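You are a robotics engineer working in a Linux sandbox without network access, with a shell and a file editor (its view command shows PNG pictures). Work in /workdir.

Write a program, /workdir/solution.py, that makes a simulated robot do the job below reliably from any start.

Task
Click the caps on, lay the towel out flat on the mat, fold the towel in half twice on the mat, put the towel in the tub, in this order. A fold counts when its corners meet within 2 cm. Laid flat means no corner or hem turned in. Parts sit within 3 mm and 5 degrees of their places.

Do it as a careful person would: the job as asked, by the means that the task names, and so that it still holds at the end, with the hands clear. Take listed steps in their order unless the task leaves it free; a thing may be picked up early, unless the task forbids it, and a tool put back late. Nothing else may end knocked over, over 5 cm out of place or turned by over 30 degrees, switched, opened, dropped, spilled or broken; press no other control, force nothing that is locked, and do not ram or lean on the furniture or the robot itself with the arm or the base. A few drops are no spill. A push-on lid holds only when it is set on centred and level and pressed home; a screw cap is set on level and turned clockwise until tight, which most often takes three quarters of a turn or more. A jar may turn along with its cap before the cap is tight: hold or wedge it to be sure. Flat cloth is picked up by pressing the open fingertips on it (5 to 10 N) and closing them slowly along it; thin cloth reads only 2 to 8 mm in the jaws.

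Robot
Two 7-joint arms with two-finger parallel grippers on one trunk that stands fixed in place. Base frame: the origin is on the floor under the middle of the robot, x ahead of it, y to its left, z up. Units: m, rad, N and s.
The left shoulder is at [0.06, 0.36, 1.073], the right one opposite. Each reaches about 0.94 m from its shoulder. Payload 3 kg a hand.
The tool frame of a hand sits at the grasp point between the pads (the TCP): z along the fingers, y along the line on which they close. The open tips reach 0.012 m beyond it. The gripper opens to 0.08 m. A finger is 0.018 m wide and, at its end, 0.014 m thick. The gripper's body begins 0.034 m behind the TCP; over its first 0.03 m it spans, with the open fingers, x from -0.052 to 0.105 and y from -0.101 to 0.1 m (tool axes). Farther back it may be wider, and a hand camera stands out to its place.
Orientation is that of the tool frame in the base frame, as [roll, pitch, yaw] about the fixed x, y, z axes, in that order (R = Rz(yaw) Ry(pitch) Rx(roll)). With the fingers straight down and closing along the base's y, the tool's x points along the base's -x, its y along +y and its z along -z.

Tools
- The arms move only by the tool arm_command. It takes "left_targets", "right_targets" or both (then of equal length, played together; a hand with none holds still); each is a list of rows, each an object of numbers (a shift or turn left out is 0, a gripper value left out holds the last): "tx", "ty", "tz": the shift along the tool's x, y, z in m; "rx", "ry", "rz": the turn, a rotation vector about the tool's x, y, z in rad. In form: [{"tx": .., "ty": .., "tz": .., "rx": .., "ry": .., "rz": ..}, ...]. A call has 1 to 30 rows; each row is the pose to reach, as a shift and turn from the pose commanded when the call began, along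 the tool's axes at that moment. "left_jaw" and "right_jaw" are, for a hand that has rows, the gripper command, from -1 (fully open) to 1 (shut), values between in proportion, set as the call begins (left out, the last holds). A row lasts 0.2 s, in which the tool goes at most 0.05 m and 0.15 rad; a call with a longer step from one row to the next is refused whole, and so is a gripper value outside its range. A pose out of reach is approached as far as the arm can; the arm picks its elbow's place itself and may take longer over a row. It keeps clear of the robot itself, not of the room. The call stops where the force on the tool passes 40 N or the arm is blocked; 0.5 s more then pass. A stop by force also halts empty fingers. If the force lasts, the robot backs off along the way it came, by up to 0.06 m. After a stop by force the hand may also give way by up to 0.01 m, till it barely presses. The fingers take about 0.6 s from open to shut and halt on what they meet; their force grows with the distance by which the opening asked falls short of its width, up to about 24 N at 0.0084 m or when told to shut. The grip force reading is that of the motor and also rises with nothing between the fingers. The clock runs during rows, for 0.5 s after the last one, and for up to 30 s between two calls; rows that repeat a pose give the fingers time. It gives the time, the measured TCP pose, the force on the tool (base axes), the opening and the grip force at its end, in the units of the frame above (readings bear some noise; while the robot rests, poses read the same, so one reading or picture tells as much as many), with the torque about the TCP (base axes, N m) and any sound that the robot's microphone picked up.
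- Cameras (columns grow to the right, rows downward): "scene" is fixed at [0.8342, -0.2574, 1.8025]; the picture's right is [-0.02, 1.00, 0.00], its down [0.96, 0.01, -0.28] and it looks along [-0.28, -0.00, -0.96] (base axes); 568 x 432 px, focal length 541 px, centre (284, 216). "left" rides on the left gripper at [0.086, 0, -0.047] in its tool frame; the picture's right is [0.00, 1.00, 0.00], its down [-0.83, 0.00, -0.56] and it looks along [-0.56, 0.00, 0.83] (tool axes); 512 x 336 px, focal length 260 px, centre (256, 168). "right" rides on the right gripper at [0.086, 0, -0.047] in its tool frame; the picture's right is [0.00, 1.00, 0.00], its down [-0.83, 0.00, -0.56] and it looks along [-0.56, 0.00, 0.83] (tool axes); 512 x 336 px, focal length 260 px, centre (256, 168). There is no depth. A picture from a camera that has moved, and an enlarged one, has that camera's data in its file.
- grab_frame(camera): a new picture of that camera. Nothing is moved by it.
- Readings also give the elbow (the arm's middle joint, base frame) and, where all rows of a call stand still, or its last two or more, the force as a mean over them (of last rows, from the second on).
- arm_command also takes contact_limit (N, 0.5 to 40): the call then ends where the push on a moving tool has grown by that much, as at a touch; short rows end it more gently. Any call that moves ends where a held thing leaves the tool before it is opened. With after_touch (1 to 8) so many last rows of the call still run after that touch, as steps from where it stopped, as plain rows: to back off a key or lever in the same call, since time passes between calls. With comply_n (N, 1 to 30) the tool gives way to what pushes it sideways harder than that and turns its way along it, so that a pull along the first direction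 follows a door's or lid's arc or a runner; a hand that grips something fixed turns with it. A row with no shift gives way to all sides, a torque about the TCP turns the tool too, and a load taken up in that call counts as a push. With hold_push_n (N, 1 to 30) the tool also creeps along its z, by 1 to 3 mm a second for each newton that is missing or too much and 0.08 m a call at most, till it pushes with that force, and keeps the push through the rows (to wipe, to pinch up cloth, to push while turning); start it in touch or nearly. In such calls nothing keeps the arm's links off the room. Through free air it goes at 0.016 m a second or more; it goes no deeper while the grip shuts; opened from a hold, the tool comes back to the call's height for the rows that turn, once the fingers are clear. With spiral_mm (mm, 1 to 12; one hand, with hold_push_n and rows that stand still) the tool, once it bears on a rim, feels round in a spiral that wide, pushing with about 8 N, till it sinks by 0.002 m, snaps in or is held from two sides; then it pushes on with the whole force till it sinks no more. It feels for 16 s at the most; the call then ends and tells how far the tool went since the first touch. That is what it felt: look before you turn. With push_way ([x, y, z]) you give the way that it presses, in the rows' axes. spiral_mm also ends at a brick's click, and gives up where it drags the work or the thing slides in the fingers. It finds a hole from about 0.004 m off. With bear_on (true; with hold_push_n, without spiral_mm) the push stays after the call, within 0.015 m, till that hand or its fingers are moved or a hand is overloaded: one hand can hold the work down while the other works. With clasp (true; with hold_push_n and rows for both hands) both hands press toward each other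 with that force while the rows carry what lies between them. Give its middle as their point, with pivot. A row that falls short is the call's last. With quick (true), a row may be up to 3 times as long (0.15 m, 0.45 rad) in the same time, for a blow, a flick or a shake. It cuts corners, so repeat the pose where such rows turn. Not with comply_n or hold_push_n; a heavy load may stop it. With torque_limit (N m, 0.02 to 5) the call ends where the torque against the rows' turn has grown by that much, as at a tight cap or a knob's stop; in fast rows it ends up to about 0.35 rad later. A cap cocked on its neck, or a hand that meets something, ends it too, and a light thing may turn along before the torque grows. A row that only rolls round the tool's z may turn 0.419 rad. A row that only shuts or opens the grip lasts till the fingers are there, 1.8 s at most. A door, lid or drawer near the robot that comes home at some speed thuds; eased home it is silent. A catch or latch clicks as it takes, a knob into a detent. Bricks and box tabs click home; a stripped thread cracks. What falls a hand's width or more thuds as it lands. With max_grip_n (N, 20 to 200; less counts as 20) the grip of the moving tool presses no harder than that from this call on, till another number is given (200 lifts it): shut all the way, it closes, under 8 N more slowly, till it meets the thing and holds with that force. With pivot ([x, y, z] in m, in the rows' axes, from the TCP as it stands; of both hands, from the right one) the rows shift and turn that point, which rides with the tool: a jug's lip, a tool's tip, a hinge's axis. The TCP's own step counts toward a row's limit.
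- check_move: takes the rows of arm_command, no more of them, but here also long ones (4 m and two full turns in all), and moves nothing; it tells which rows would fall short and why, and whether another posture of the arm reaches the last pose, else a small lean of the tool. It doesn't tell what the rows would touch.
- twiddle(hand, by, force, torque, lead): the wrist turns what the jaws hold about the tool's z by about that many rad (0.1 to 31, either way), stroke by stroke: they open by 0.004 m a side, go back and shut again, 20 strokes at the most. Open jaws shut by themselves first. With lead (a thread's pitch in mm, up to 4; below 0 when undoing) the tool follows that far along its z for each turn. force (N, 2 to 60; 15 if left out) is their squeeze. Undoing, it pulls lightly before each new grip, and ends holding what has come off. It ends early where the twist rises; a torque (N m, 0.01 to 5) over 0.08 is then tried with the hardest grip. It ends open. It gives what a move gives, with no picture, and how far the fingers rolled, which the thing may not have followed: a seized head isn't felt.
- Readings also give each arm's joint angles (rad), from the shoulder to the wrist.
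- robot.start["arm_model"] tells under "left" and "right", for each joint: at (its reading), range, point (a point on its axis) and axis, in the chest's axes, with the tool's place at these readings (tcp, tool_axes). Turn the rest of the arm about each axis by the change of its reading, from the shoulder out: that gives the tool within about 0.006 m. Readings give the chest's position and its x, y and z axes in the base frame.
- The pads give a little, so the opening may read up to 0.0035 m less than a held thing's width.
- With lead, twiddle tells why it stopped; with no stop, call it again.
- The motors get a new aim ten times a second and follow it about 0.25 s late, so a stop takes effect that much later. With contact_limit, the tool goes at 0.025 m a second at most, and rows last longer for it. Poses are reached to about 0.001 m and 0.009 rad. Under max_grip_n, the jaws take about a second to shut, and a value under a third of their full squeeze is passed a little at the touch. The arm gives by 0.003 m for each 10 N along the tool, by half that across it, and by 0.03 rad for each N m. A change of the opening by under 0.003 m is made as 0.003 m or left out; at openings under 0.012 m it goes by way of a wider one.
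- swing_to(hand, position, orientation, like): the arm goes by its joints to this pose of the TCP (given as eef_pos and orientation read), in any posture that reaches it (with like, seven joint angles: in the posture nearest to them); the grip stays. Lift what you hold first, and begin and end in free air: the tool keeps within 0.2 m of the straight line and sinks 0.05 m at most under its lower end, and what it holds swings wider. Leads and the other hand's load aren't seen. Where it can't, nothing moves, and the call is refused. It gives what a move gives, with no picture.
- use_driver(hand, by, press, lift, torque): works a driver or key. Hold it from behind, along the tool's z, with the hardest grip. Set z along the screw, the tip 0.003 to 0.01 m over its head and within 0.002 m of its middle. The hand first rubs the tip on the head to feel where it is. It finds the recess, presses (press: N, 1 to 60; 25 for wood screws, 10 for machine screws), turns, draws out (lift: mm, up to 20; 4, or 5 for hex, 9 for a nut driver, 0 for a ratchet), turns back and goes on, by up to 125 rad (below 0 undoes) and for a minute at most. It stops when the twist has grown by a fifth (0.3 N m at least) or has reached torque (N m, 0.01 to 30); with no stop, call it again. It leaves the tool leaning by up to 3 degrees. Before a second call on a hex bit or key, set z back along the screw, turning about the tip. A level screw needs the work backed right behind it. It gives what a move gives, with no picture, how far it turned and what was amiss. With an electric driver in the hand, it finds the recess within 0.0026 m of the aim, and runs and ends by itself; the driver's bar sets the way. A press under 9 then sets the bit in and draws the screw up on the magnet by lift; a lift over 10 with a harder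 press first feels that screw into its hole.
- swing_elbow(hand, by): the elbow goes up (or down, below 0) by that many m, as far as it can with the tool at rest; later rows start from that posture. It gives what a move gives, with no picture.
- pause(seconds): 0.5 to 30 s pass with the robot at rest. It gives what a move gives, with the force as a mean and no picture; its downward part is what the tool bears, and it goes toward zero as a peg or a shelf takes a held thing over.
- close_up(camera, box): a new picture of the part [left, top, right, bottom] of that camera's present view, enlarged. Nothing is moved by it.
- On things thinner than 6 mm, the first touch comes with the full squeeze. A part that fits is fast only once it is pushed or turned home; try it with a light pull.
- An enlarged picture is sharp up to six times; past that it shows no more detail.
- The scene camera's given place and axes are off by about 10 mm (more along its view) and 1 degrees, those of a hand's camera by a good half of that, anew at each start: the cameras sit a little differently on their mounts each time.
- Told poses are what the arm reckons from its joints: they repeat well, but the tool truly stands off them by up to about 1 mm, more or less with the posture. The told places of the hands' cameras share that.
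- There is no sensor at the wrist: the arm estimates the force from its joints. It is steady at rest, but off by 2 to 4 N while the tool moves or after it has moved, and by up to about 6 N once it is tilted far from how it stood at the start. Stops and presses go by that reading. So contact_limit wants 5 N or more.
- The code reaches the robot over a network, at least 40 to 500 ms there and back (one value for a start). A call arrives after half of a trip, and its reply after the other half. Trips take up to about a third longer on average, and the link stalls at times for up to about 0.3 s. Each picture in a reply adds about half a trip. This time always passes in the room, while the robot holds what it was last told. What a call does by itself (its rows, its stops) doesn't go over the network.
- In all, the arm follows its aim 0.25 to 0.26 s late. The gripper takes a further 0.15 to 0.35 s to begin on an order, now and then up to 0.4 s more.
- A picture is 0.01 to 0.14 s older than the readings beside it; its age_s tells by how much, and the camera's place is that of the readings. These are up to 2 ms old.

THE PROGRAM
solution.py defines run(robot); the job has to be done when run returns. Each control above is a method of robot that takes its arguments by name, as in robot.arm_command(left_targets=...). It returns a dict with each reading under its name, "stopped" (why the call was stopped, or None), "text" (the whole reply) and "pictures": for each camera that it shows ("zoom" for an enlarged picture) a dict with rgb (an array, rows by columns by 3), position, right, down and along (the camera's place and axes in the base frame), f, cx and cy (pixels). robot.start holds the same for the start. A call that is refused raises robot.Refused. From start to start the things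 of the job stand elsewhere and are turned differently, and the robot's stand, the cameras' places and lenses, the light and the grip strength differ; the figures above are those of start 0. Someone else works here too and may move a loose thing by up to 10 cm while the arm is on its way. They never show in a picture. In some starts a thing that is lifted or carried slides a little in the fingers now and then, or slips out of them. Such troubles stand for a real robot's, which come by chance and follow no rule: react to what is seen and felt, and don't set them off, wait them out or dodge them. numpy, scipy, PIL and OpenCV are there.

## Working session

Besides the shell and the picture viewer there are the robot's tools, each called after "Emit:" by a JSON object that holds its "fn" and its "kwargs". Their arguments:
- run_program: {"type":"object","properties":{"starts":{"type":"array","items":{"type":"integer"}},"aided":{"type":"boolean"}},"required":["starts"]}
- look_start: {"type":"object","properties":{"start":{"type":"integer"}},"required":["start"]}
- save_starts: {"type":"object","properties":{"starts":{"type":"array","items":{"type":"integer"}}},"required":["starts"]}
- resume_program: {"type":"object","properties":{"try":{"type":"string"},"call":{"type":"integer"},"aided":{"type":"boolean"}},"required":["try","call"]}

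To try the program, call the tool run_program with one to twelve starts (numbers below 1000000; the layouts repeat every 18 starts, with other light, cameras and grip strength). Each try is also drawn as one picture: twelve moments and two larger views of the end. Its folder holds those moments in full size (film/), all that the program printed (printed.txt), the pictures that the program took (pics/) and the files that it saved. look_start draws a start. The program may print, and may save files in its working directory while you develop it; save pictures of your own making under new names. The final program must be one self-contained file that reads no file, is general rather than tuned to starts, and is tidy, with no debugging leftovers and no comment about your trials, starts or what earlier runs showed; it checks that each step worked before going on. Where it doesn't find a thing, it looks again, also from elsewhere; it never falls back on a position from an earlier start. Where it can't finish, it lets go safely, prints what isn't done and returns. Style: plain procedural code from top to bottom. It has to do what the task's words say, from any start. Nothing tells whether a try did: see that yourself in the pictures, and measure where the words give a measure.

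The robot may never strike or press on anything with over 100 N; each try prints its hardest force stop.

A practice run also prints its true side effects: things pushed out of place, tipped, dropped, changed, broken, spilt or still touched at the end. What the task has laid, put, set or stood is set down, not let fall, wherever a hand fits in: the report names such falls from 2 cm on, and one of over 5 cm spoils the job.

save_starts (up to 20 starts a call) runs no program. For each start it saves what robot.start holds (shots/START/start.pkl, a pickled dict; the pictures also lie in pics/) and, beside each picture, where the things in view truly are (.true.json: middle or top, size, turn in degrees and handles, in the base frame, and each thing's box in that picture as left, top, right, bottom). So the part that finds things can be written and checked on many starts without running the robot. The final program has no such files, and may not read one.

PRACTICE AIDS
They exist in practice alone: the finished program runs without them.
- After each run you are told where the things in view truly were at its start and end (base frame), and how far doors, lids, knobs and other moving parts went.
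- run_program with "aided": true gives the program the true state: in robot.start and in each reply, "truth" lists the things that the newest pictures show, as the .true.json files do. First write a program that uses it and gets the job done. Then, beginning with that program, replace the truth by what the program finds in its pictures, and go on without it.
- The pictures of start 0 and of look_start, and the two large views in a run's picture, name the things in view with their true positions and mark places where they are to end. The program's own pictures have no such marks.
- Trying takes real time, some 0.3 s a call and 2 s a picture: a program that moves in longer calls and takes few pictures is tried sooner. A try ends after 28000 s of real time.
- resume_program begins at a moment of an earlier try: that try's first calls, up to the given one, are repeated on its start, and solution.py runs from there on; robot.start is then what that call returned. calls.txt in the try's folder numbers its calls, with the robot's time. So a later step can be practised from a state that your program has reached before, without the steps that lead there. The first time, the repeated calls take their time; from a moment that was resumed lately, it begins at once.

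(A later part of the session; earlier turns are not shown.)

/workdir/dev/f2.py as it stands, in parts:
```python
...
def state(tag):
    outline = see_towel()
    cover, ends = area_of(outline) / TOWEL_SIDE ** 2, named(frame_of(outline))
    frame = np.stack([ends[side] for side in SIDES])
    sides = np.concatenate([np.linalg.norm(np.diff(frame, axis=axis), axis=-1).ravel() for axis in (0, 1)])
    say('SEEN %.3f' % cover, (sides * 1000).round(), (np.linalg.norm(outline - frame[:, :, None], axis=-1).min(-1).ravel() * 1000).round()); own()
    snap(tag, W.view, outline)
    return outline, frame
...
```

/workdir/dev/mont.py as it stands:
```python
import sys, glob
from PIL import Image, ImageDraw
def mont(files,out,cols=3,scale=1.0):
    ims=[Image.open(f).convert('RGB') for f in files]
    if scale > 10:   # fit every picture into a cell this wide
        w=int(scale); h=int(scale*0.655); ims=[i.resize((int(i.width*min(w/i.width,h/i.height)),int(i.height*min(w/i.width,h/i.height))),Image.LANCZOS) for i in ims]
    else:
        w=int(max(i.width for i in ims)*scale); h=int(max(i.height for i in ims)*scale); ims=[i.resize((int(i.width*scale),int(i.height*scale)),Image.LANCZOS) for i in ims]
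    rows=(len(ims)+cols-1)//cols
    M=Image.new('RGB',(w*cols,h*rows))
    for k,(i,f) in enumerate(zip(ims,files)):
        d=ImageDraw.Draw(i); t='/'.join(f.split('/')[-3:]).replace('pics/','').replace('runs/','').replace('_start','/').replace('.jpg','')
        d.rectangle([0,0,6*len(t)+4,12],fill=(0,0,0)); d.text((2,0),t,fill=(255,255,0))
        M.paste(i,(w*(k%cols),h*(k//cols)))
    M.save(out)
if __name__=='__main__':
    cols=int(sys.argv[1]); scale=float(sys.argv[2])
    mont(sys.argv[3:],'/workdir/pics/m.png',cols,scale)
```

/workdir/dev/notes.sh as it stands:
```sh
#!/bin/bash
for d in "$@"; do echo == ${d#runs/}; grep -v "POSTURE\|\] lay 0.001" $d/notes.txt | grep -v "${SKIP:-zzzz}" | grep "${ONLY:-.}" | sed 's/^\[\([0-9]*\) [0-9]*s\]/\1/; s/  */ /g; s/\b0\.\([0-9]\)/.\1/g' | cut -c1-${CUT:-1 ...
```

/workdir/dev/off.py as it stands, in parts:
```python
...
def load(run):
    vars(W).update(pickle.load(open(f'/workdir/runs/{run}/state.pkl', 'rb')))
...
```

```bash
cd /workdir; ONLY="\] v \|offset\|ridge\|FOLD\|STRIP\|hung\|laid\|tipped\|hems [-0]\|\] A \|\] D \|over\|\] in \|TUB\|FAIL\|pinch X.* r z.*gap[5-9]\|ROOM\|REFUS\|CRASH" CUT=100 bash dev/notes.sh runs/066_start{14,4,13,8,17,16} | grep -v "unseen"
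```

```text
== 066_start14
17 v 2 0 .004 2 .022
47 ridge 2.5 r z3.3 F5.7 gap3.2 
128 offset l -1.7 len 297.0
129 offset r -2.9 len 296.0
133 ridge 2.5 l z3.8 F5.0 gap2.5 
133 ridge 2.5 r z2.9 F6.4 gap2.5 
134 hung MAX295 -187,-148,33 -180,-146,33 -190,147,31 -192,146,31
135 laid MAX297 -152,-149,3 -150,-149,2 -150,148,2 -153,146,2
137 tipped MAX297 -151,-149,3 -149,-149,2 -150,148,2 -153,146,2
150 STRIP .152 .296 .976
150 FOLD1 MAX297 -151,-149,3 -149,-149,2 -150,148,2 -153,146,2
154 hems -.00125 0 .006002
160 hems -.00075 .014 .006002
165 offset2 -.4 -.9
169 ridge 2.5 l z5.5 F8.9 gap5.3 
169 ridge 2.5 r z4.6 F7.9 gap3.2 
170 hung MAX26 -145,-129,33 -148,-118,29 -150,-103,28 -147,-104,39
171 laid MAX21 -150,-75,6 -149,-72,2 -149,-68,2 -151,-54,3
173 tipped MAX17 -152,-67,7 -148,-71,3 -149,-68,2 -151,-54,3
190 FOLD2 (.154,.1547,.9252)
190 FOLD2 MAX17 -153,-64,8 -148,-71,3 -149,-68,2 -151,-54,3
198 pinch X [1. 4.] 0 lean0.0 r z1.5 F0.5 gap5.6 
200 A MAX33 -143,-62,44 -146,-62,22 -142,-59,11 -135,-50,21
208 ridge 2.5 l z6.8 F8.3 gap2.5 
208 D MAX32 -140,-64,44 -146,-62,23 -142,-59,12 -135,-50,22
209 over MAX39 -26,268,244 -35,264,216 -31,266,205 -23,275,215
212 in MAX38 -167,269,62 -174,265,35 -170,267,24 -162,276,34
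223 TUB (.1495,.1562,.9161)
223 TUB MAX28 -170,254,27 -177,262,15 -174,258,11 -179,272,7
== 066_start4
0 v 11 .004 .004 2 .022
29 ridge 2.5 r z3.5 F1.7 gap2.5 
113 offset l 1.8 len 287.0
114 offset r -1.2 len 292.1
119 ridge 2.5 l z3.4 F0.7 gap9.4 
119 ridge 2.5 r z3.3 F5.8 gap8.6 
120 hung MAX294 -148,-120,34 -129,-118,37 -138,174,32 -144,170,36
121 laid MAX295 -102,-120,8 -100,-120,2 -102,175,2 -104,173,2
123 tipped MAX295 -102,-120,8 -100,-120,2 -102,175,2 -104,173,2
139 STRIP .15 .298 .9656
139 FOLD1 MAX295 -91,-119,11 -100,-120,2 -102,175,2 -87,174,4
143 hems -.002 .0135 .00209
148 offset2 .8 .8
152 ridge 2.5 l z4.9 F2.4 gap4.7 
152 ridge 2.5 r z4.9 F10.2 gap2.2 
153 hung MAX34 -104,-132,53 -104,-104,44 -104,-102,38 -95,-99,50
154 laid MAX30 -97,-66,8 -101,-66,3 -95,-59,2 -89,-38,2
156 tipped MAX27 -98,-59,9 -100,-63,3 -94,-58,2 -89,-38,2
179 FOLD2 (.1509,.1566,.927)
179 FOLD2 MAX26 -98,-59,9 -100,-62,3 -94,-57,2 -89,-38,2
180 NO ROOM -.002995
188 A MAX35 -93,-54,33 -93,-53,17 -84,-45,20 -73,-40,7
189 REFUSED 0 it found no way there; nothing moved
189 REFUSED .04 it found no way there; nothing moved
197 ridge 2.5 l z5.5 F2.8 gap5.2 
197 D MAX35 -93,-54,33 -93,-53,17 -84,-45,20 -73,-40,7
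198 over MAX198 -34,257,226 -33,258,211 -24,266,213 -62,387,79
201 in MAX109 -173,257,45 -173,258,30 -164,265,33 -129,350,7
212 TUB (.1512,.1596,.7819)
212 TUB MAX105 -181,261,26 -180,270,11 -171,279,16 -128,350,8
== 066_start13
0 v 8 0 0 2 .022
29 ridge 2.5 r z2.7 F5.3 gap2.4 
197 offset l 1.4 len 294.5
198 offset r -2.2 len 292.0
203 ridge 2.5 l z3.7 F0.7 gap2.4 
203 ridge 2.5 r z2.7 F4.8 gap2.4 
204 hung MAX296 -200,-145,32 -198,-144,36 -186,151,36 -194,144,35
205 laid MAX298 -153,-146,8 -150,-145,5 -148,152,2 -151,147,9
207 tipped MAX298 -153,-146,8 -150,-145,6 -148,152,2 -151,147,9
220 STRIP .1508 .2975 .97
220 FOLD1 MAX298 -153,-146,8 -150,-145,6 -148,152,2 -151,147,9
224 hems -.004 0 .006001
230 hems -.00025 .01275 .006001
235 offset2 -1.6 -.8
239 ridge 2.5 l z5.3 F8.0 gap3.5 
239 ridge 2.5 r z3.4 F4.2 gap2.8 
240 hung MAX46 -150,-142,41 -146,-141,31 -152,-112,28 -154,-99,50
241 laid MAX41 -158,-69,10 -156,-73,8 -154,-69,6 -157,-32,2
243 tipped MAX41 -155,-68,10 -154,-73,9 -153,-69,7 -157,-32,2
257 FOLD2 (.153,.158,.9129)
257 FOLD2 MAX41 -155,-68,10 -154,-73,9 -153,-69,7 -157,-32,2
258 NO ROOM .001887
267 A MAX49 -146,-63,40 -148,-70,33 -147,-73,15 -156,-33,2
275 ridge 2.5 l z6.2 F4.8 gap9.8 
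275 D MAX50 -146,-63,40 -148,-71,33 -145,-74,15 -157,-32,2
276 over MAX178 -32,271,236 -35,263,228 -31,259,211 -19,413,133
279 in MAX173 -172,270,55 -175,263,47 -171,259,30 -96,412,7
290 TUB (.1565,.1585,.8233)
290 TUB MAX172 -197,274,21 -195,281,9 -172,262,15 -95,413,7
== 066_start8
0 v 9 .004 0 0 .022
29 ridge 2.5 r z2.4 F16.2 gap2.5 
130 offset l .4 len 295.2
131 offset r -1.8 len 294.0
135 ridge 2.5 l z3.7 F0.5 gap0.0 
135 ridge 2.5 r z3.8 F3.0 gap2.2 
139 ridge 3.5 l z3.2 F6.5 gap2.5 
140 hung MAX296 -135,-147,37 -119,-137,47 -131,149,31 -142,147,33
141 laid MAX289 -91,-139,4 -72,-106,2 -96,150,2 -100,145,3
143 tipped MAX289 -91,-139,4 -72,-106,2 -96,150,2 -100,145,3
159 STRIP .1508 .2898 .909
159 FOLD1 MAX290 -88,-140,6 -72,-106,2 -96,150,2 -99,145,3
163 hems .00125 0 0
169 hems -.00225 .01075 0
174 offset2 -9.0 -14.7
178 ridge 2.5 l z5.0 F7.1 gap3.7 
178 ridge 2.5 r z4.9 F6.6 gap1.9 
179 hung MAX44 -100,-140,49 -86,-136,52 -107,-115,45 -108,-101,68
180 laid MAX83 -94,-73,2 -91,-44,2 -114,-35,2 -102,10,2
182 tipped MAX61 -106,-51,2 -98,-38,3 -114,-34,2 -102,10,2
196 FOLD2 (.1449,.1624,.8875)
196 FOLD2 MAX61 -106,-51,2 -98,-38,3 -114,-34,2 -102,10,2
205 A MAX62 -105,-52,11 -94,-43,8 -107,-43,2 -102,10,2
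213 ridge 2.5 l z7.7 F7.5 gap6.2 
213 D MAX62 -106,-52,11 -94,-43,8 -107,-43,2 -101,10,2
214 over MAX175 26,257,203 35,268,201 32,271,175 44,410,118
217 in MAX188 -167,258,24 -158,268,22 -166,269,5 -68,417,7
228 TUB (.15,.164,.8505)
228 TUB MAX192 -164,251,6 -161,267,5 -178,275,5 -66,417,6
== 066_start17
0 v 0 0 0 0 .022
29 ridge 2.5 r z3.1 F7.6 gap7.9 
114 offset l .5 len 296.0
115 offset r -4.3 len 292.1
119 ridge 2.5 l z3.2 F4.0 gap2.5 
119 ridge 2.5 r z2.7 F6.5 gap2.5 
120 hung MAX294 -199,-147,34 -182,-147,32 -193,145,32 -195,147,32
121 laid MAX298 -149,-146,13 -151,-149,2 -150,147,2 -153,149,3
123 tipped MAX298 -149,-146,13 -151,-149,2 -150,147,2 -153,149,3
139 STRIP .151 .297 .9746
139 FOLD1 MAX298 -149,-146,13 -151,-149,2 -150,147,2 -153,149,3
143 hems -.00275 0 .006001
149 hems -.0015 .014 .006001
154 offset2 .5 -.3
158 ridge 2.5 l z4.9 F4.8 gap4.0 
158 ridge 2.5 r z4.7 F7.8 gap2.2 
159 hung MAX29 -139,-138,38 -147,-114,29 -144,-112,28 -144,-109,42
160 laid MAX29 -142,-75,12 -148,-75,3 -143,-71,2 -147,-48,2
162 tipped MAX28 -140,-73,13 -147,-74,3 -143,-71,2 -147,-48,2
176 FOLD2 (.1505,.1573,.9436)
176 FOLD2 MAX28 -140,-73,13 -147,-74,3 -143,-71,2 -147,-48,2
186 A MAX35 -142,-69,32 -138,-65,15 -137,-62,9 -127,-47,9
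194 ridge 2.5 l z6.5 F4.9 gap2.9 
194 D MAX35 -143,-69,33 -139,-65,15 -138,-63,9 -128,-47,9
195 over MAX223 19,257,225 23,261,208 24,263,201 -16,428,86
198 in MAX177 -174,256,44 -169,260,27 -168,262,21 -115,421,13
209 TUB (.1423,.189,.7663)
209 TUB MAX176 -180,256,14 -179,268,5 -173,272,5 -116,420,15
== 066_start16
17 v 6 0 .004 0 .028
46 ridge 2.5 r z3.5 F7.3 gap2.7 
130 offset l 2.4 len 290.0
131 offset r -1.4 len 298.0
135 ridge 2.5 l z3.2 F5.4 gap2.7 
135 ridge 2.5 r z3.2 F7.2 gap2.7 
136 hung MAX295 -192,-150,32 -184,-149,32 -176,140,41 -191,145,31
137 laid MAX297 -152,-150,4 -149,-148,2 -149,143,2 -153,147,2
139 tipped MAX297 -152,-150,4 -149,-148,2 -149,143,2 -153,147,2
155 STRIP .1515 .2963 .9595
155 FOLD1 MAX297 -152,-150,4 -149,-148,2 -149,143,2 -153,147,2
159 hems -.0045 0 .0004391
165 hems -.00525 .0095 .0004391
170 offset2 .5 1.2
174 ridge 2.5 l z4.3 F6.5 gap4.9 
174 ridge 2.5 r z5.2 F7.4 gap1.9 
175 hung MAX19 -145,-130,33 -147,-123,30 -139,-120,32 -143,-111,35
176 laid MAX19 -146,-77,11 -147,-76,5 -141,-68,4 -144,-59,4
178 tipped MAX15 -144,-73,11 -145,-74,6 -141,-68,4 -144,-59,4
198 FOLD2 (.1503,.1517,.9366)
198 FOLD2 MAX14 -144,-70,12 -144,-73,7 -141,-68,5 -144,-59,5
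208 A MAX23 -143,-72,23 -145,-72,19 -145,-69,7 -144,-58,4
216 ridge 2.5 l z5.8 F6.3 gap4.9 
216 D MAX25 -144,-73,24 -146,-72,19 -146,-70,8 -144,-58,4
217 over MAX192 12,268,220 10,269,212 13,271,200 -5,409,90
220 in MAX215 -179,268,38 -180,269,30 -177,271,19 -56,443,54
231 TUB (.1361,.2225,.7283)
231 TUB MAX221 -190,270,16 -188,273,9 -179,276,7 -56,442,57
```

```bash
cd /workdir && cat > dev/t32.py <<'E'
import json,sys,numpy as np,pickle,re
for run in sys.argv[1:]:
    L=[json.loads(l) for l in open(f'/workdir/runs/{run}/log.jsonl')]
    notes=open(f'/workdir/runs/{run}/notes.txt').read().split('\n')
    M=pickle.load(open(f'/workdir/runs/{run}/state.pkl','rb'))['mat']
    ns=lambda key:[int(l[1:].split()[0]) for l in notes if key in l]
    a=[n for n in ns('FOLD1')][0]; b=[n for n in ns('hung') if n>a][0]
    def C(n):
        t=[t for t in L[n]['r'].get('truth',[]) if t['name']=='towel']
        return (np.array(t[0]['own_corners'])-[*M,0.74])*1000 if t else None
    c0=C(a); print(run,[l.split('] ')[1] for l in notes if l and a<int(l[1:].split()[0])<b and ('ridge' in l or ('hems' in l and 'MAX' not in l))][-3:])
    for n,tag in ((b-4,'above'),(b-2,'down'),(b-1,'pinched')):
        c=C(n); r=L[n]['r']
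        if c is not None: print('  ',tag,L[n]['call'],(c-c0)[:,:2].round().astype(int).tolist(), 'L',((np.array(r['left_eef_pos'])-[*M,.752])*1000).round(1))
    print('   hung z',C(b)[:,2].round(),'laid y',C(b+1)[:,1].round(),'tipped y',C(b+3)[:,1].round())
E
python3 dev/t32.py 064_start{1,12,5,14} 066_start{14,4,13,17,16}
```

```text
064_start1 ['hems -0.002 0.00675 0.0001204', 'ridge 1.5 l z5.1 F5.8 gap4.1 ', 'ridge 1.5 r z5.4 F4.6 gap3.2 ']
   above arm_command [[0, 0], [0, 0], [0, 0], [0, 0]] L [-149.9    0.2   24.1]
   down arm_command [[0, 0], [0, 0], [0, 0], [0, 0]] L [-1.499e+02  1.000e-01  5.300e+00]
   pinched arm_command [[9, 18], [6, 16], [-4, -12], [-2, -16]] L [-150.     0.5    5.1]
   hung z [35. 32. 30. 34.] laid y [-34. -33. -29. -22.] tipped y [-24. -26. -28. -22.]
064_start12 ['hems -0.00325 0.008 0', 'ridge 1.5 l z5.4 F4.8 gap3.2 ', 'ridge 1.5 r z5.1 F5.2 gap2.2 ']
   above arm_command [[1, 2], [0, 0], [0, 0], [-1, -2]] L [-143.9   11.3   24.2]
   down arm_command [[1, 2], [0, 0], [0, 0], [-1, -3]] L [-143.4   10.5    5.1]
   pinched arm_command [[-3, 15], [-5, 15], [0, -12], [2, -16]] L [-142.5   11.     5.4]
   hung z [38. 41. 28. 34.] laid y [-31. -20. -29. -17.] tipped y [-26. -17. -27. -17.]
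064_start5 ['hems -0.0035 0.01075 0', 'ridge 1.5 l z5.1 F3.3 gap4.2 ', 'ridge 1.5 r z4.6 F3.6 gap3.4 ']
   above arm_command [[0, 0], [0, 3], [-1, -2], [0, 0]] L [-149.4    0.8   25.1]
   down arm_command [[0, 0], [0, 3], [-1, -2], [0, 0]] L [-148.7    0.4    5.2]
   pinched arm_command [[0, 16], [1, 17], [0, -13], [-2, -8]] L [-148.8    0.3    5.1]
   hung z [32. 41. 38. 33.] laid y [-36. -34. -18. -32.] tipped y [-36. -31. -18. -32.]
064_start14 ['hems 0.002 0.01075 0.005803', 'ridge 1.5 l z5.6 F7.5 gap3.6 ', 'ridge 1.5 r z4.8 F5.7 gap3.2 ']
   above arm_command [[2, 6], [0, 0], [0, 0], [4, -7]] L [-140.5   -2.9   25.1]
   down arm_command [[2, 6], [0, 0], [0, 0], [4, -6]] L [-140.4   -3.5    5.5]
   pinched arm_command [[0, 17], [-8, 16], [-12, -28], [-2, -25]] L [-139.5   -3.5    5.6]
   hung z [40. 29. 48. 45.] laid y [-33. -30.  -7. -10.] tipped y [-27. -32.  -7. -10.]
066_start14 ['hems -0.00075 0.014 0.006002', 'ridge 2.5 l z5.5 F8.9 gap5.3 ', 'ridge 2.5 r z4.6 F7.9 gap3.2 ']
   above arm_command [[4, 5], [0, 0], [0, -1], [4, -5]] L [-143.6   -0.5   24.4]
   down arm_command [[4, 5], [0, 0], [0, -1], [4, -5]] L [-143.7   -1.7    5.5]
   pinched arm_command [[5, 15], [-2, 13], [-8, -22], [0, -22]] L [-143.4   -2.     5.5]
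   hung z [33. 29. 28. 39.] laid y [-75. -72. -68. -54.] tipped y [-67. -71. -68. -54.]
066_start4 ['hems -0.002 0.0135 0.00209', 'ridge 2.5 l z4.9 F2.4 gap4.7 ', 'ridge 2.5 r z4.9 F10.2 gap2.2 ']
   above arm_command [[0, 0], [0, 0], [0, 0], [0, 0]] L [-95.4  28.6  25.2]
   down arm_command [[0, 0], [0, 0], [0, 0], [0, 0]] L [-95.3  27.9   4.9]
   pinched arm_command [[-2, 12], [-2, 12], [-3, -16], [-3, -16]] L [-95.5  27.6   4.9]
   hung z [53. 44. 38. 50.] laid y [-66. -66. -59. -38.] tipped y [-59. -63. -58. -38.]
066_start13 ['hems -0.00025 0.01275 0.006001', 'ridge 2.5 l z5.3 F8.0 gap3.5 ', 'ridge 2.5 r z3.4 F4.2 gap2.8 ']
   above arm_command [[3, 6], [-1, 0], [1, 0], [3, -5]] L [-1.423e+02 -1.000e-01  2.450e+01]
   down arm_command [[3, 6], [-1, 0], [1, 0], [3, -5]] L [-1.426e+02  1.000e-01  5.000e+00]
   pinched arm_command [[-2, 22], [-8, 18], [-7, -20], [-4, -32]] L [-141.9    0.8    5.3]
   hung z [41. 31. 28. 50.] laid y [-69. -73. -69. -32.] tipped y [-68. -73. -69. -32.]
066_start17 ['hems -0.0015 0.014 0.006001', 'ridge 2.5 l z4.9 F4.8 gap4.0 ', 'ridge 2.5 r z4.7 F7.8 gap2.2 ']
   above arm_command [[5, 2], [0, 0], [0, 0], [4, -7]] L [-144.4   -0.9   24.1]
   down arm_command [[5, 2], [0, 0], [0, 0], [4, -7]] L [-144.3   -1.4    4.8]
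   pinched arm_command [[7, 14], [0, 13], [-9, -21], [-2, -26]] L [-144.1   -1.8    4.9]
   hung z [38. 29. 28. 42.] laid y [-75. -75. -71. -48.] tipped y [-73. -74. -71. -48.]
066_start16 ['hems -0.00525 0.0095 0.0004391', 'ridge 2.5 l z4.3 F6.5 gap4.9 ', 'ridge 2.5 r z5.2 F7.4 gap1.9 ']
   above arm_command [[3, 3], [0, 0], [0, 0], [1, -3]] L [-149.9   -1.    24.2]
   down arm_command [[3, 3], [0, 0], [0, 0], [1, -3]] L [-150.9   -1.4    4.7]
   pinched arm_command [[2, 13], [-5, 12], [2, -13], [7, -17]] L [-151.1   -1.9    4.3]
   hung z [33. 30. 32. 35.] laid y [-77. -76. -68. -59.] tipped y [-73. -74. -68. -59.]
```

```bash
cd /workdir && python3 dev/mont.py 4 400 runs/066_start14/s*_{FOLD2,A,D,TUB}.jpg runs/066_start17/s*_{FOLD2,A,D,TUB}.jpg runs/066_start16/s*_{FOLD2,A,D,TUB}.jpg
```

```text
(no output)
```

View /workdir/pics/m.png

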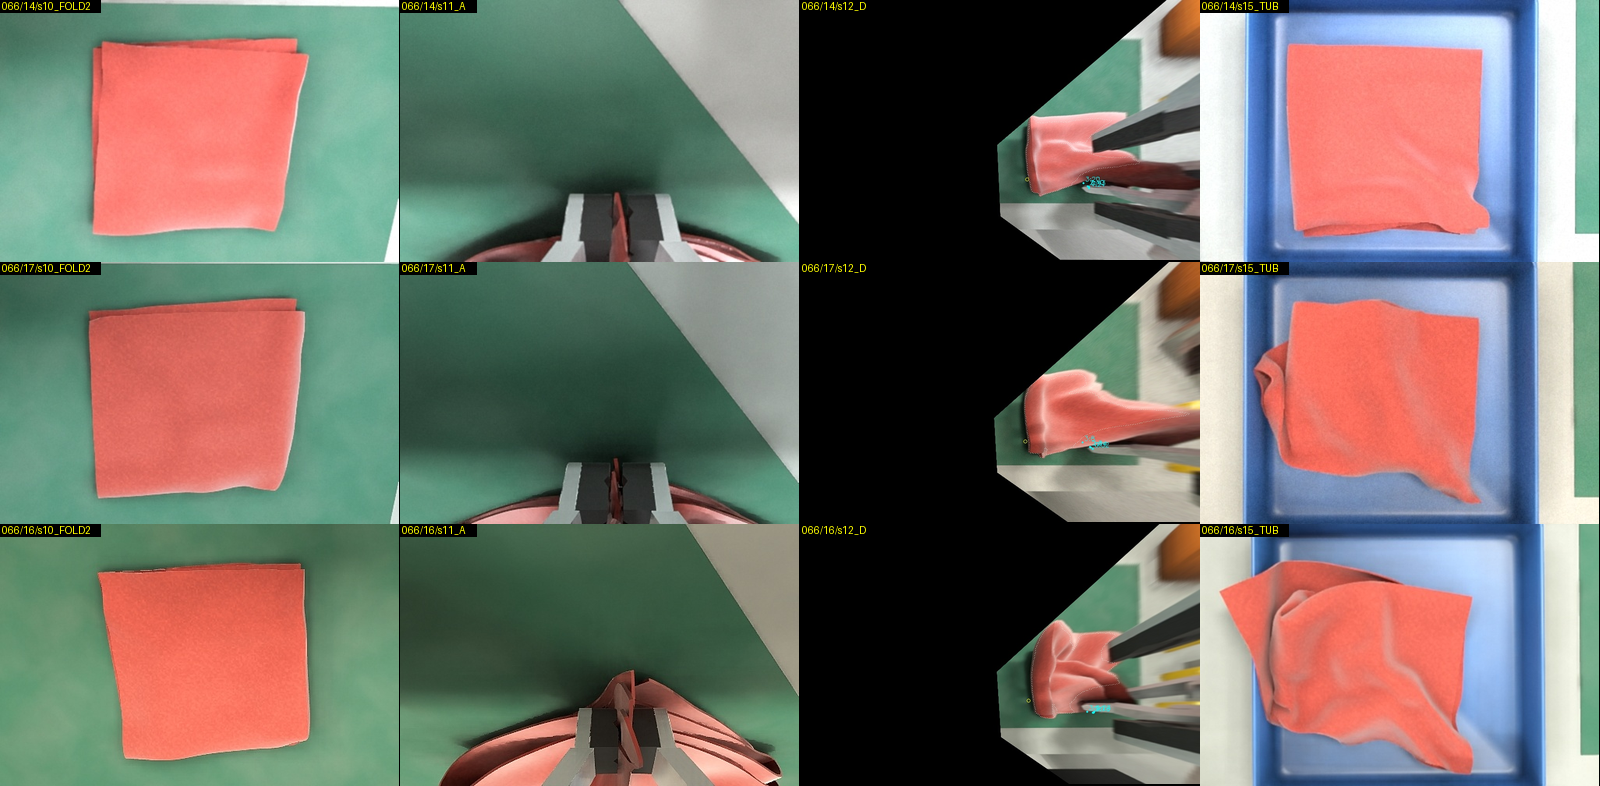

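```bash
cd /workdir && SKIP="tub \[\|\] v \|stroke l" CUT=118 bash dev/notes.sh runs/066_start{1,6,12}
```

```text
== 066_start1
9 SEEN .272 [174. 178. 150. 142.] [ 9. 36. 19. 21.] bow 27.5
16 pinch X [0. 4.] 0 lean0.0 l z0.4 F-1.2 gap2.3 
19 did one
22 pair (2,1) ((1.754,-2.191),0,<x=(-.1,.14) y=.08 lean=0 turned=F back=0 length=.2 slack=0>)
29 ridge 2.5 r z3.0 F9.2 gap2.5 
30 hang .326
34 did aslant
38 pair (1,10) ((-1.571,-.08815),0,<x=(.165,-.155) y=0 lean=0 turned=T back=1 length=.265 slack=.01>)
46 pinch X [ 0. -1.] 0 lean0.0 r z2.1 F1.7 gap2.3 
49 hang .272
53 did hem
62 SEEN .918 [271. 295. 267. 281.] [ 7. 4. 4. 10.] bow 13.3
71 ODD row 7 (right hand): the force on the tool passed its limit at 40 
84 SEEN .958 [279. 298. 276. 282.] [2. 5. 1. 4.] bow 13.0
93 ODD row 6 (left hand): the force on the tool passed its limit at 40 
103 SEEN 1.012 [288. 298. 291. 291.] [1. 4. 1. 4.] bow 5.1
103 true FLAT (-161,-144,2) (136,-153,2) (134,146,2) (-161,148,2) open 1.0
103 fold plan (2,2) (([-1.576 .001 .1 ],[1.531 0. 0. ]),0,[-.02 0. ])
109 chord l (293.5,-2.25)
109 offset l -.7 len 295.0
110 chord r (297.5,-3.75)
110 offset r -1.8 len 297.1
114 ODD row 2 (right hand): the force on the tool passed its limit at 40 
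115 ridge 2.5 l z3.7 F0.2 gap2.5 
115 ridge 2.5 r z3.3 F1.8 gap2.3 
116 hung MAX296 -189,-149,35 -180,-148,35 -178,147,36 -201,145,34
117 laid MAX299 -152,-151,3 -150,-150,2 -147,148,2 -153,145,2
119 tipped MAX299 -151,-151,3 -149,-150,2 -147,148,2 -153,145,2
135 STRIP .153 .296 .9512
135 FOLD1 MAX299 -151,-151,3 -149,-150,2 -147,148,2 -153,145,2
139 hems -.00225 0 .003747
139 hems MAX299 -151,-151,3 -149,-150,2 -147,148,2 -153,145,2
145 hems -.0015 .01075 .003747
145 hems MAX298 -148,-146,4 -149,-150,2 -147,148,2 -149,143,3
145 room 1 .012
150 offset2 -1.5 -.5
154 ridge 2.5 l z5.2 F7.8 gap3.8 
154 ridge 2.5 r z5.1 F7.1 gap2.2 
155 hung MAX25 -139,-132,31 -141,-126,29 -144,-109,29 -139,-107,35
156 laid MAX20 -146,-74,4 -145,-75,2 -140,-68,2 -143,-55,2
158 tipped MAX17 -143,-69,5 -143,-72,3 -140,-68,2 -143,-55,2
172 FOLD2 (.15,.1531,.9054)
172 FOLD2 MAX17 -143,-69,5 -143,-72,3 -140,-68,2 -143,-55,2
173 room 2 .004183
180 pinch X [1. 2.] 0 lean0.0 r z4.8 F4.3 gap4.1 
182 A MAX23 -128,-52,14 -144,-65,26 -143,-65,3 -140,-57,5
186 shift -.009311
190 ridge 2.5 l z5.9 F4.8 gap4.0 
190 D MAX24 -127,-52,15 -142,-66,26 -144,-64,3 -140,-57,5
191 over MAX212 32,273,208 16,262,219 14,264,197 -7,415,74
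194 in MAX207 -161,274,27 -178,264,38 -178,262,15 -17,391,5
205 TUB (.1654,.1734,.8357)
205 TUB MAX219 -171,255,7 -190,257,5 -172,252,5 -16,391,5
221 pinch R [-3. 1.] 0 lean0.1 l z9.4 F6.1 gap2.2 
235 SEEN .320 [363. 219. 105. 150.] [11. 16. 7. 34.] bow 34.2
243 pinch X [ 0. -1.] 0 lean0.0 l z1.9 F-.6 gap2.7 
247 did one
250 pair (20,1) ((1.318,-2.194),0,<x=(-.12,.11) y=.07 lean=0 turned=F back=0 length=.2 slack=0>)
258 pinch X [-4. 3.] 0 lean0.0 r z3.2 F2.1 gap3.2 
260 hang .369
266 did tips
275 SEEN .437 [399. 399. 170. 156.] [125. 4. 112. 0.] bow 82.6
279 did one
287 SEEN .435 [399. 398. 171. 153.] [124. 5. 111. 0.] bow 83.3
291 did one
299 SEEN .435 [399. 399. 170. 155.] [123. 5. 113. 1.] bow 82.8
303 did one
311 SEEN .435 [400. 399. 174. 152.] [126. 5. 110. 0.] bow 83.4
315 did one
323 SEEN .435 [398. 398. 172. 154.] [125. 5. 112. 0.] bow 83.1
327 did one
327 UNFINISHED the towel does not lie flat
== 066_start6
9 SEEN .267 [129. 145. 165. 186.] [17. 11. 20. 22.] bow 23.0
16 pinch X [3. 2.] 0 lean0.0 l z0.9 F0.6 gap2.2 
19 did one
22 pair (2,1) ((2.004,-1.906),0,<x=(-.1,.14) y=.08 lean=0 turned=F back=0 length=.2 slack=0>)
29 ridge 2.5 r z3.6 F1.0 gap2.6 
30 hang .329
34 did aslant
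38 pair (1,10) ((-1.571,-.05679),0,<x=(.165,-.155) y=0 lean=0 turned=T back=1 length=.265 slack=.01>)
46 pinch X [1. 2.] 0 lean0.0 r z1.9 F-.1 gap6.7 
50 hang .288
54 did hem
63 SEEN .936 [286. 290. 276. 270.] [0. 0. 1. 6.] bow 13.4
71 ODD row 1 (right hand): the force on the tool passed its limit at 40 
83 SEEN .970 [284. 294. 283. 282.] [1. 1. 4. 4.] bow 6.8
92 ODD row 6 (right hand): the force on the tool passed its limit at 40 
102 SEEN 1.001 [287. 296. 290. 289.] [10. 0. 1. 3.] bow 12.5
109 ODD row 2 (right hand): the force on the tool passed its limit at 40 
111 ODD row 3 (right hand): the force on the tool passed its limit at 40 
121 SEEN 1.001 [288. 295. 291. 290.] [10. 1. 2. 3.] bow 12.3
130 ODD row 5 (right hand): the force on the tool passed its limit at 40 
143 SEEN 1.000 [285. 297. 287. 294.] [8. 1. 2. 4.] bow 8.0
143 true FLAT (-174,-136,9) (121,-160,3) (132,138,3) (-160,141,2) open .99
143 fold plan (1,2) (([-1.603 .003 .1 ],[1.498 0. 0. ]),0,[.03 .028])
149 chord l (286,5)
149 offset l -.2 len 292.0
150 chord r (296.5,-3.75)
150 offset r -4.2 len 296.0
154 ridge 2.5 l z4.0 F2.6 gap2.2 
154 ridge 2.5 r z3.1 F4.8 gap2.2 
155 hung MAX305 -145,-127,54 -126,-113,20 -143,178,32 -148,160,31
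156 laid MAX308 -84,-126,11 -115,-113,2 -99,182,2 -102,165,3
158 tipped MAX307 -85,-125,12 -115,-113,2 -99,182,2 -102,165,3
174 STRIP .163 .307 .8938
174 FOLD1 MAX306 -81,-124,13 -115,-113,2 -99,182,2 -100,165,4
174 FAILED
188 pinch R [-1. -2.] 0 lean0.0 r z3.8 F4.1 gap0.0 
194 pinch R [-0. -2.] 4 lean0.0 r z3.6 F2.9 gap2.6 
207 SEEN .378 [100. 150. 310. 319.] [30. 9. 14. 72.] bow 49.3
215 pinch X [ 1. -2.] 0 lean0.6 l z5.3 F0.8 gap2.6 
219 did one
222 pair (10,1) ((-.5006,-1.705),0,<x=(-.12,.11) y=.07 lean=0 turned=F back=0 length=.2 slack=0>)
230 ODD row 3 (right hand): the force on the tool passed its limit at 40 
230 pinch R [ 2. -5.] 0 lean0.0 r z3.5 F1.6 gap2.6 STOP
232 hang .353
238 did tips
247 SEEN .520 [315. 404. 227. 183.] [146. 2. 41. 20.] bow 95.3
255 pinch X [ 3. -8.] 0 lean0.1 r z4.0 F1.6 gap2.6 
260 did one
267 SEEN .269 [349. 376. 67. 100.] [ 6. 28. 1. 66.] bow 45.5
275 pinch X [-3. -1.] 0 lean0.4 l z4.8 F0.3 gap2.6 
278 did one
278 UNFINISHED the towel does not lie flat
== 066_start12
9 SEEN .262 [151. 134. 163. 184.] [23. 23. 23. 7.] bow 25.2
16 pinch X [-0. 3.] 0 lean0.0 l z0.6 F0.9 gap2.2 
19 did one
22 pair (2,1) ((1.728,-2.191),0,<x=(-.1,.14) y=.08 lean=0 turned=F back=0 length=.2 slack=0>)
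29 ridge 2.5 r z2.8 F6.1 gap2.5 
30 hang .326
34 did aslant
38 pair (1,10) ((-1.574,-.09464),0,<x=(.165,-.155) y=.01353 lean=0 turned=T back=1 length=.265 slack=.01>)
46 pinch X [-1. -3.] 0 lean0.0 r z1.7 F1.0 gap2.9 
51 hang .274
55 did hem
70 SEEN .926 [264. 294. 285. 276.] [3. 4. 1. 7.] bow 7.8
79 ODD row 9 (right hand): the force on the tool passed its limit at 40 
89 SEEN .977 [278. 292. 290. 288.] [4. 4. 7. 2.] bow 5.9
111 SEEN 1.001 [286. 292. 290. 293.] [1. 2. 3. 3.] bow 2.7
111 true FLAT (-154,-128,2) (141,-138,4) (136,159,3) (-159,159,2) open 1.0
111 fold plan (2,2) (([-1.577 .001 .1 ],[ 1.544 -.003 -.1 ]),0,[-.02 .016])
117 chord l (295.5,1.25)
117 offset l -1.5 len 295.0
118 chord r (301,-5)
118 offset r -4.6 len 295.2
122 ridge 2.5 l z3.4 F4.4 gap2.5 
122 ridge 2.5 r z3.4 F7.0 gap11.9 
123 hung MAX297 -198,-132,55 -186,-130,32 -193,164,31 -196,155,29
124 laid MAX298 -133,-132,2 -149,-131,2 -147,166,2 -154,158,2
126 tipped MAX302 -129,-136,2 -149,-131,2 -148,166,2 -152,155,2
145 STRIP .1627 .3057 .8955
145 FOLD1 MAX305 -110,-137,2 -149,-131,2 -148,166,2 -152,148,2
145 FAILED
159 pinch R [-1. -2.] 0 lean0.4 l z5.8 F6.2 gap2.2 
172 SEEN .411 [353. 315. 139. 123.] [12. 53. 36. 32.] bow 42.8
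180 pinch X [-4. -1.] 0 lean0.0 l z1.5 F0.5 gap2.5 
184 did one
187 pair (2,1) ((1.835,-2.201),0,<x=(-.1,.14) y=.08 lean=0 turned=F back=0 length=.2 slack=0>)
194 ridge 2.5 r z3.5 F8.6 gap1.4 
195 hang .330
199 did aslant
203 pair (1,19) ((-1.573,-.3413),0,<x=(-.19,.13) y=.01353 lean=0 turned=T back=1 length=.265 slack=.01>)
211 pinch X [ 4. -2.] 0 lean0.0 r z4.5 F3.5 gap2.5 
214 hang .283
218 did hem
227 SEEN .622 [262. 318. 292. 114.] [ 7. 21. 38. 8.] bow 35.2
227 pair (6,10) None
227 pair (10,10) None
227 pair (6,16) ((-.4478,.7933),0,<x=(-.19,.13) y=.01353 lean=0 turned=T back=1 length=.265 slack=.01>)
235 pinch R [0. 0.] 0 lean0.4 l z5.7 F6.7 gap2.5 
243 pinch X [0. 0.] 0 lean0.1 r z4.5 F2.8 gap1.8 
246 hang .296
250 did hem
262 SEEN .696 [276. 400. 325. 24.] [ 5. 57. 20. 13.] bow 79.9
262 pair (9,19) ((-.3165,-.5409),0,<x=(-.19,.13) y=.01353 lean=0 turned=T back=1 length=.265 slack=.01>)
270 pinch X [0. 0.] 0 lean0.4 l z7.3 F2.4 gap3.2 
278 pinch X [7. 1.] 0 lean0.0 r z1.5 F2.2 gap2.5 
281 hang .288
285 did hem
285 UNFINISHED the towel does not lie flat
```

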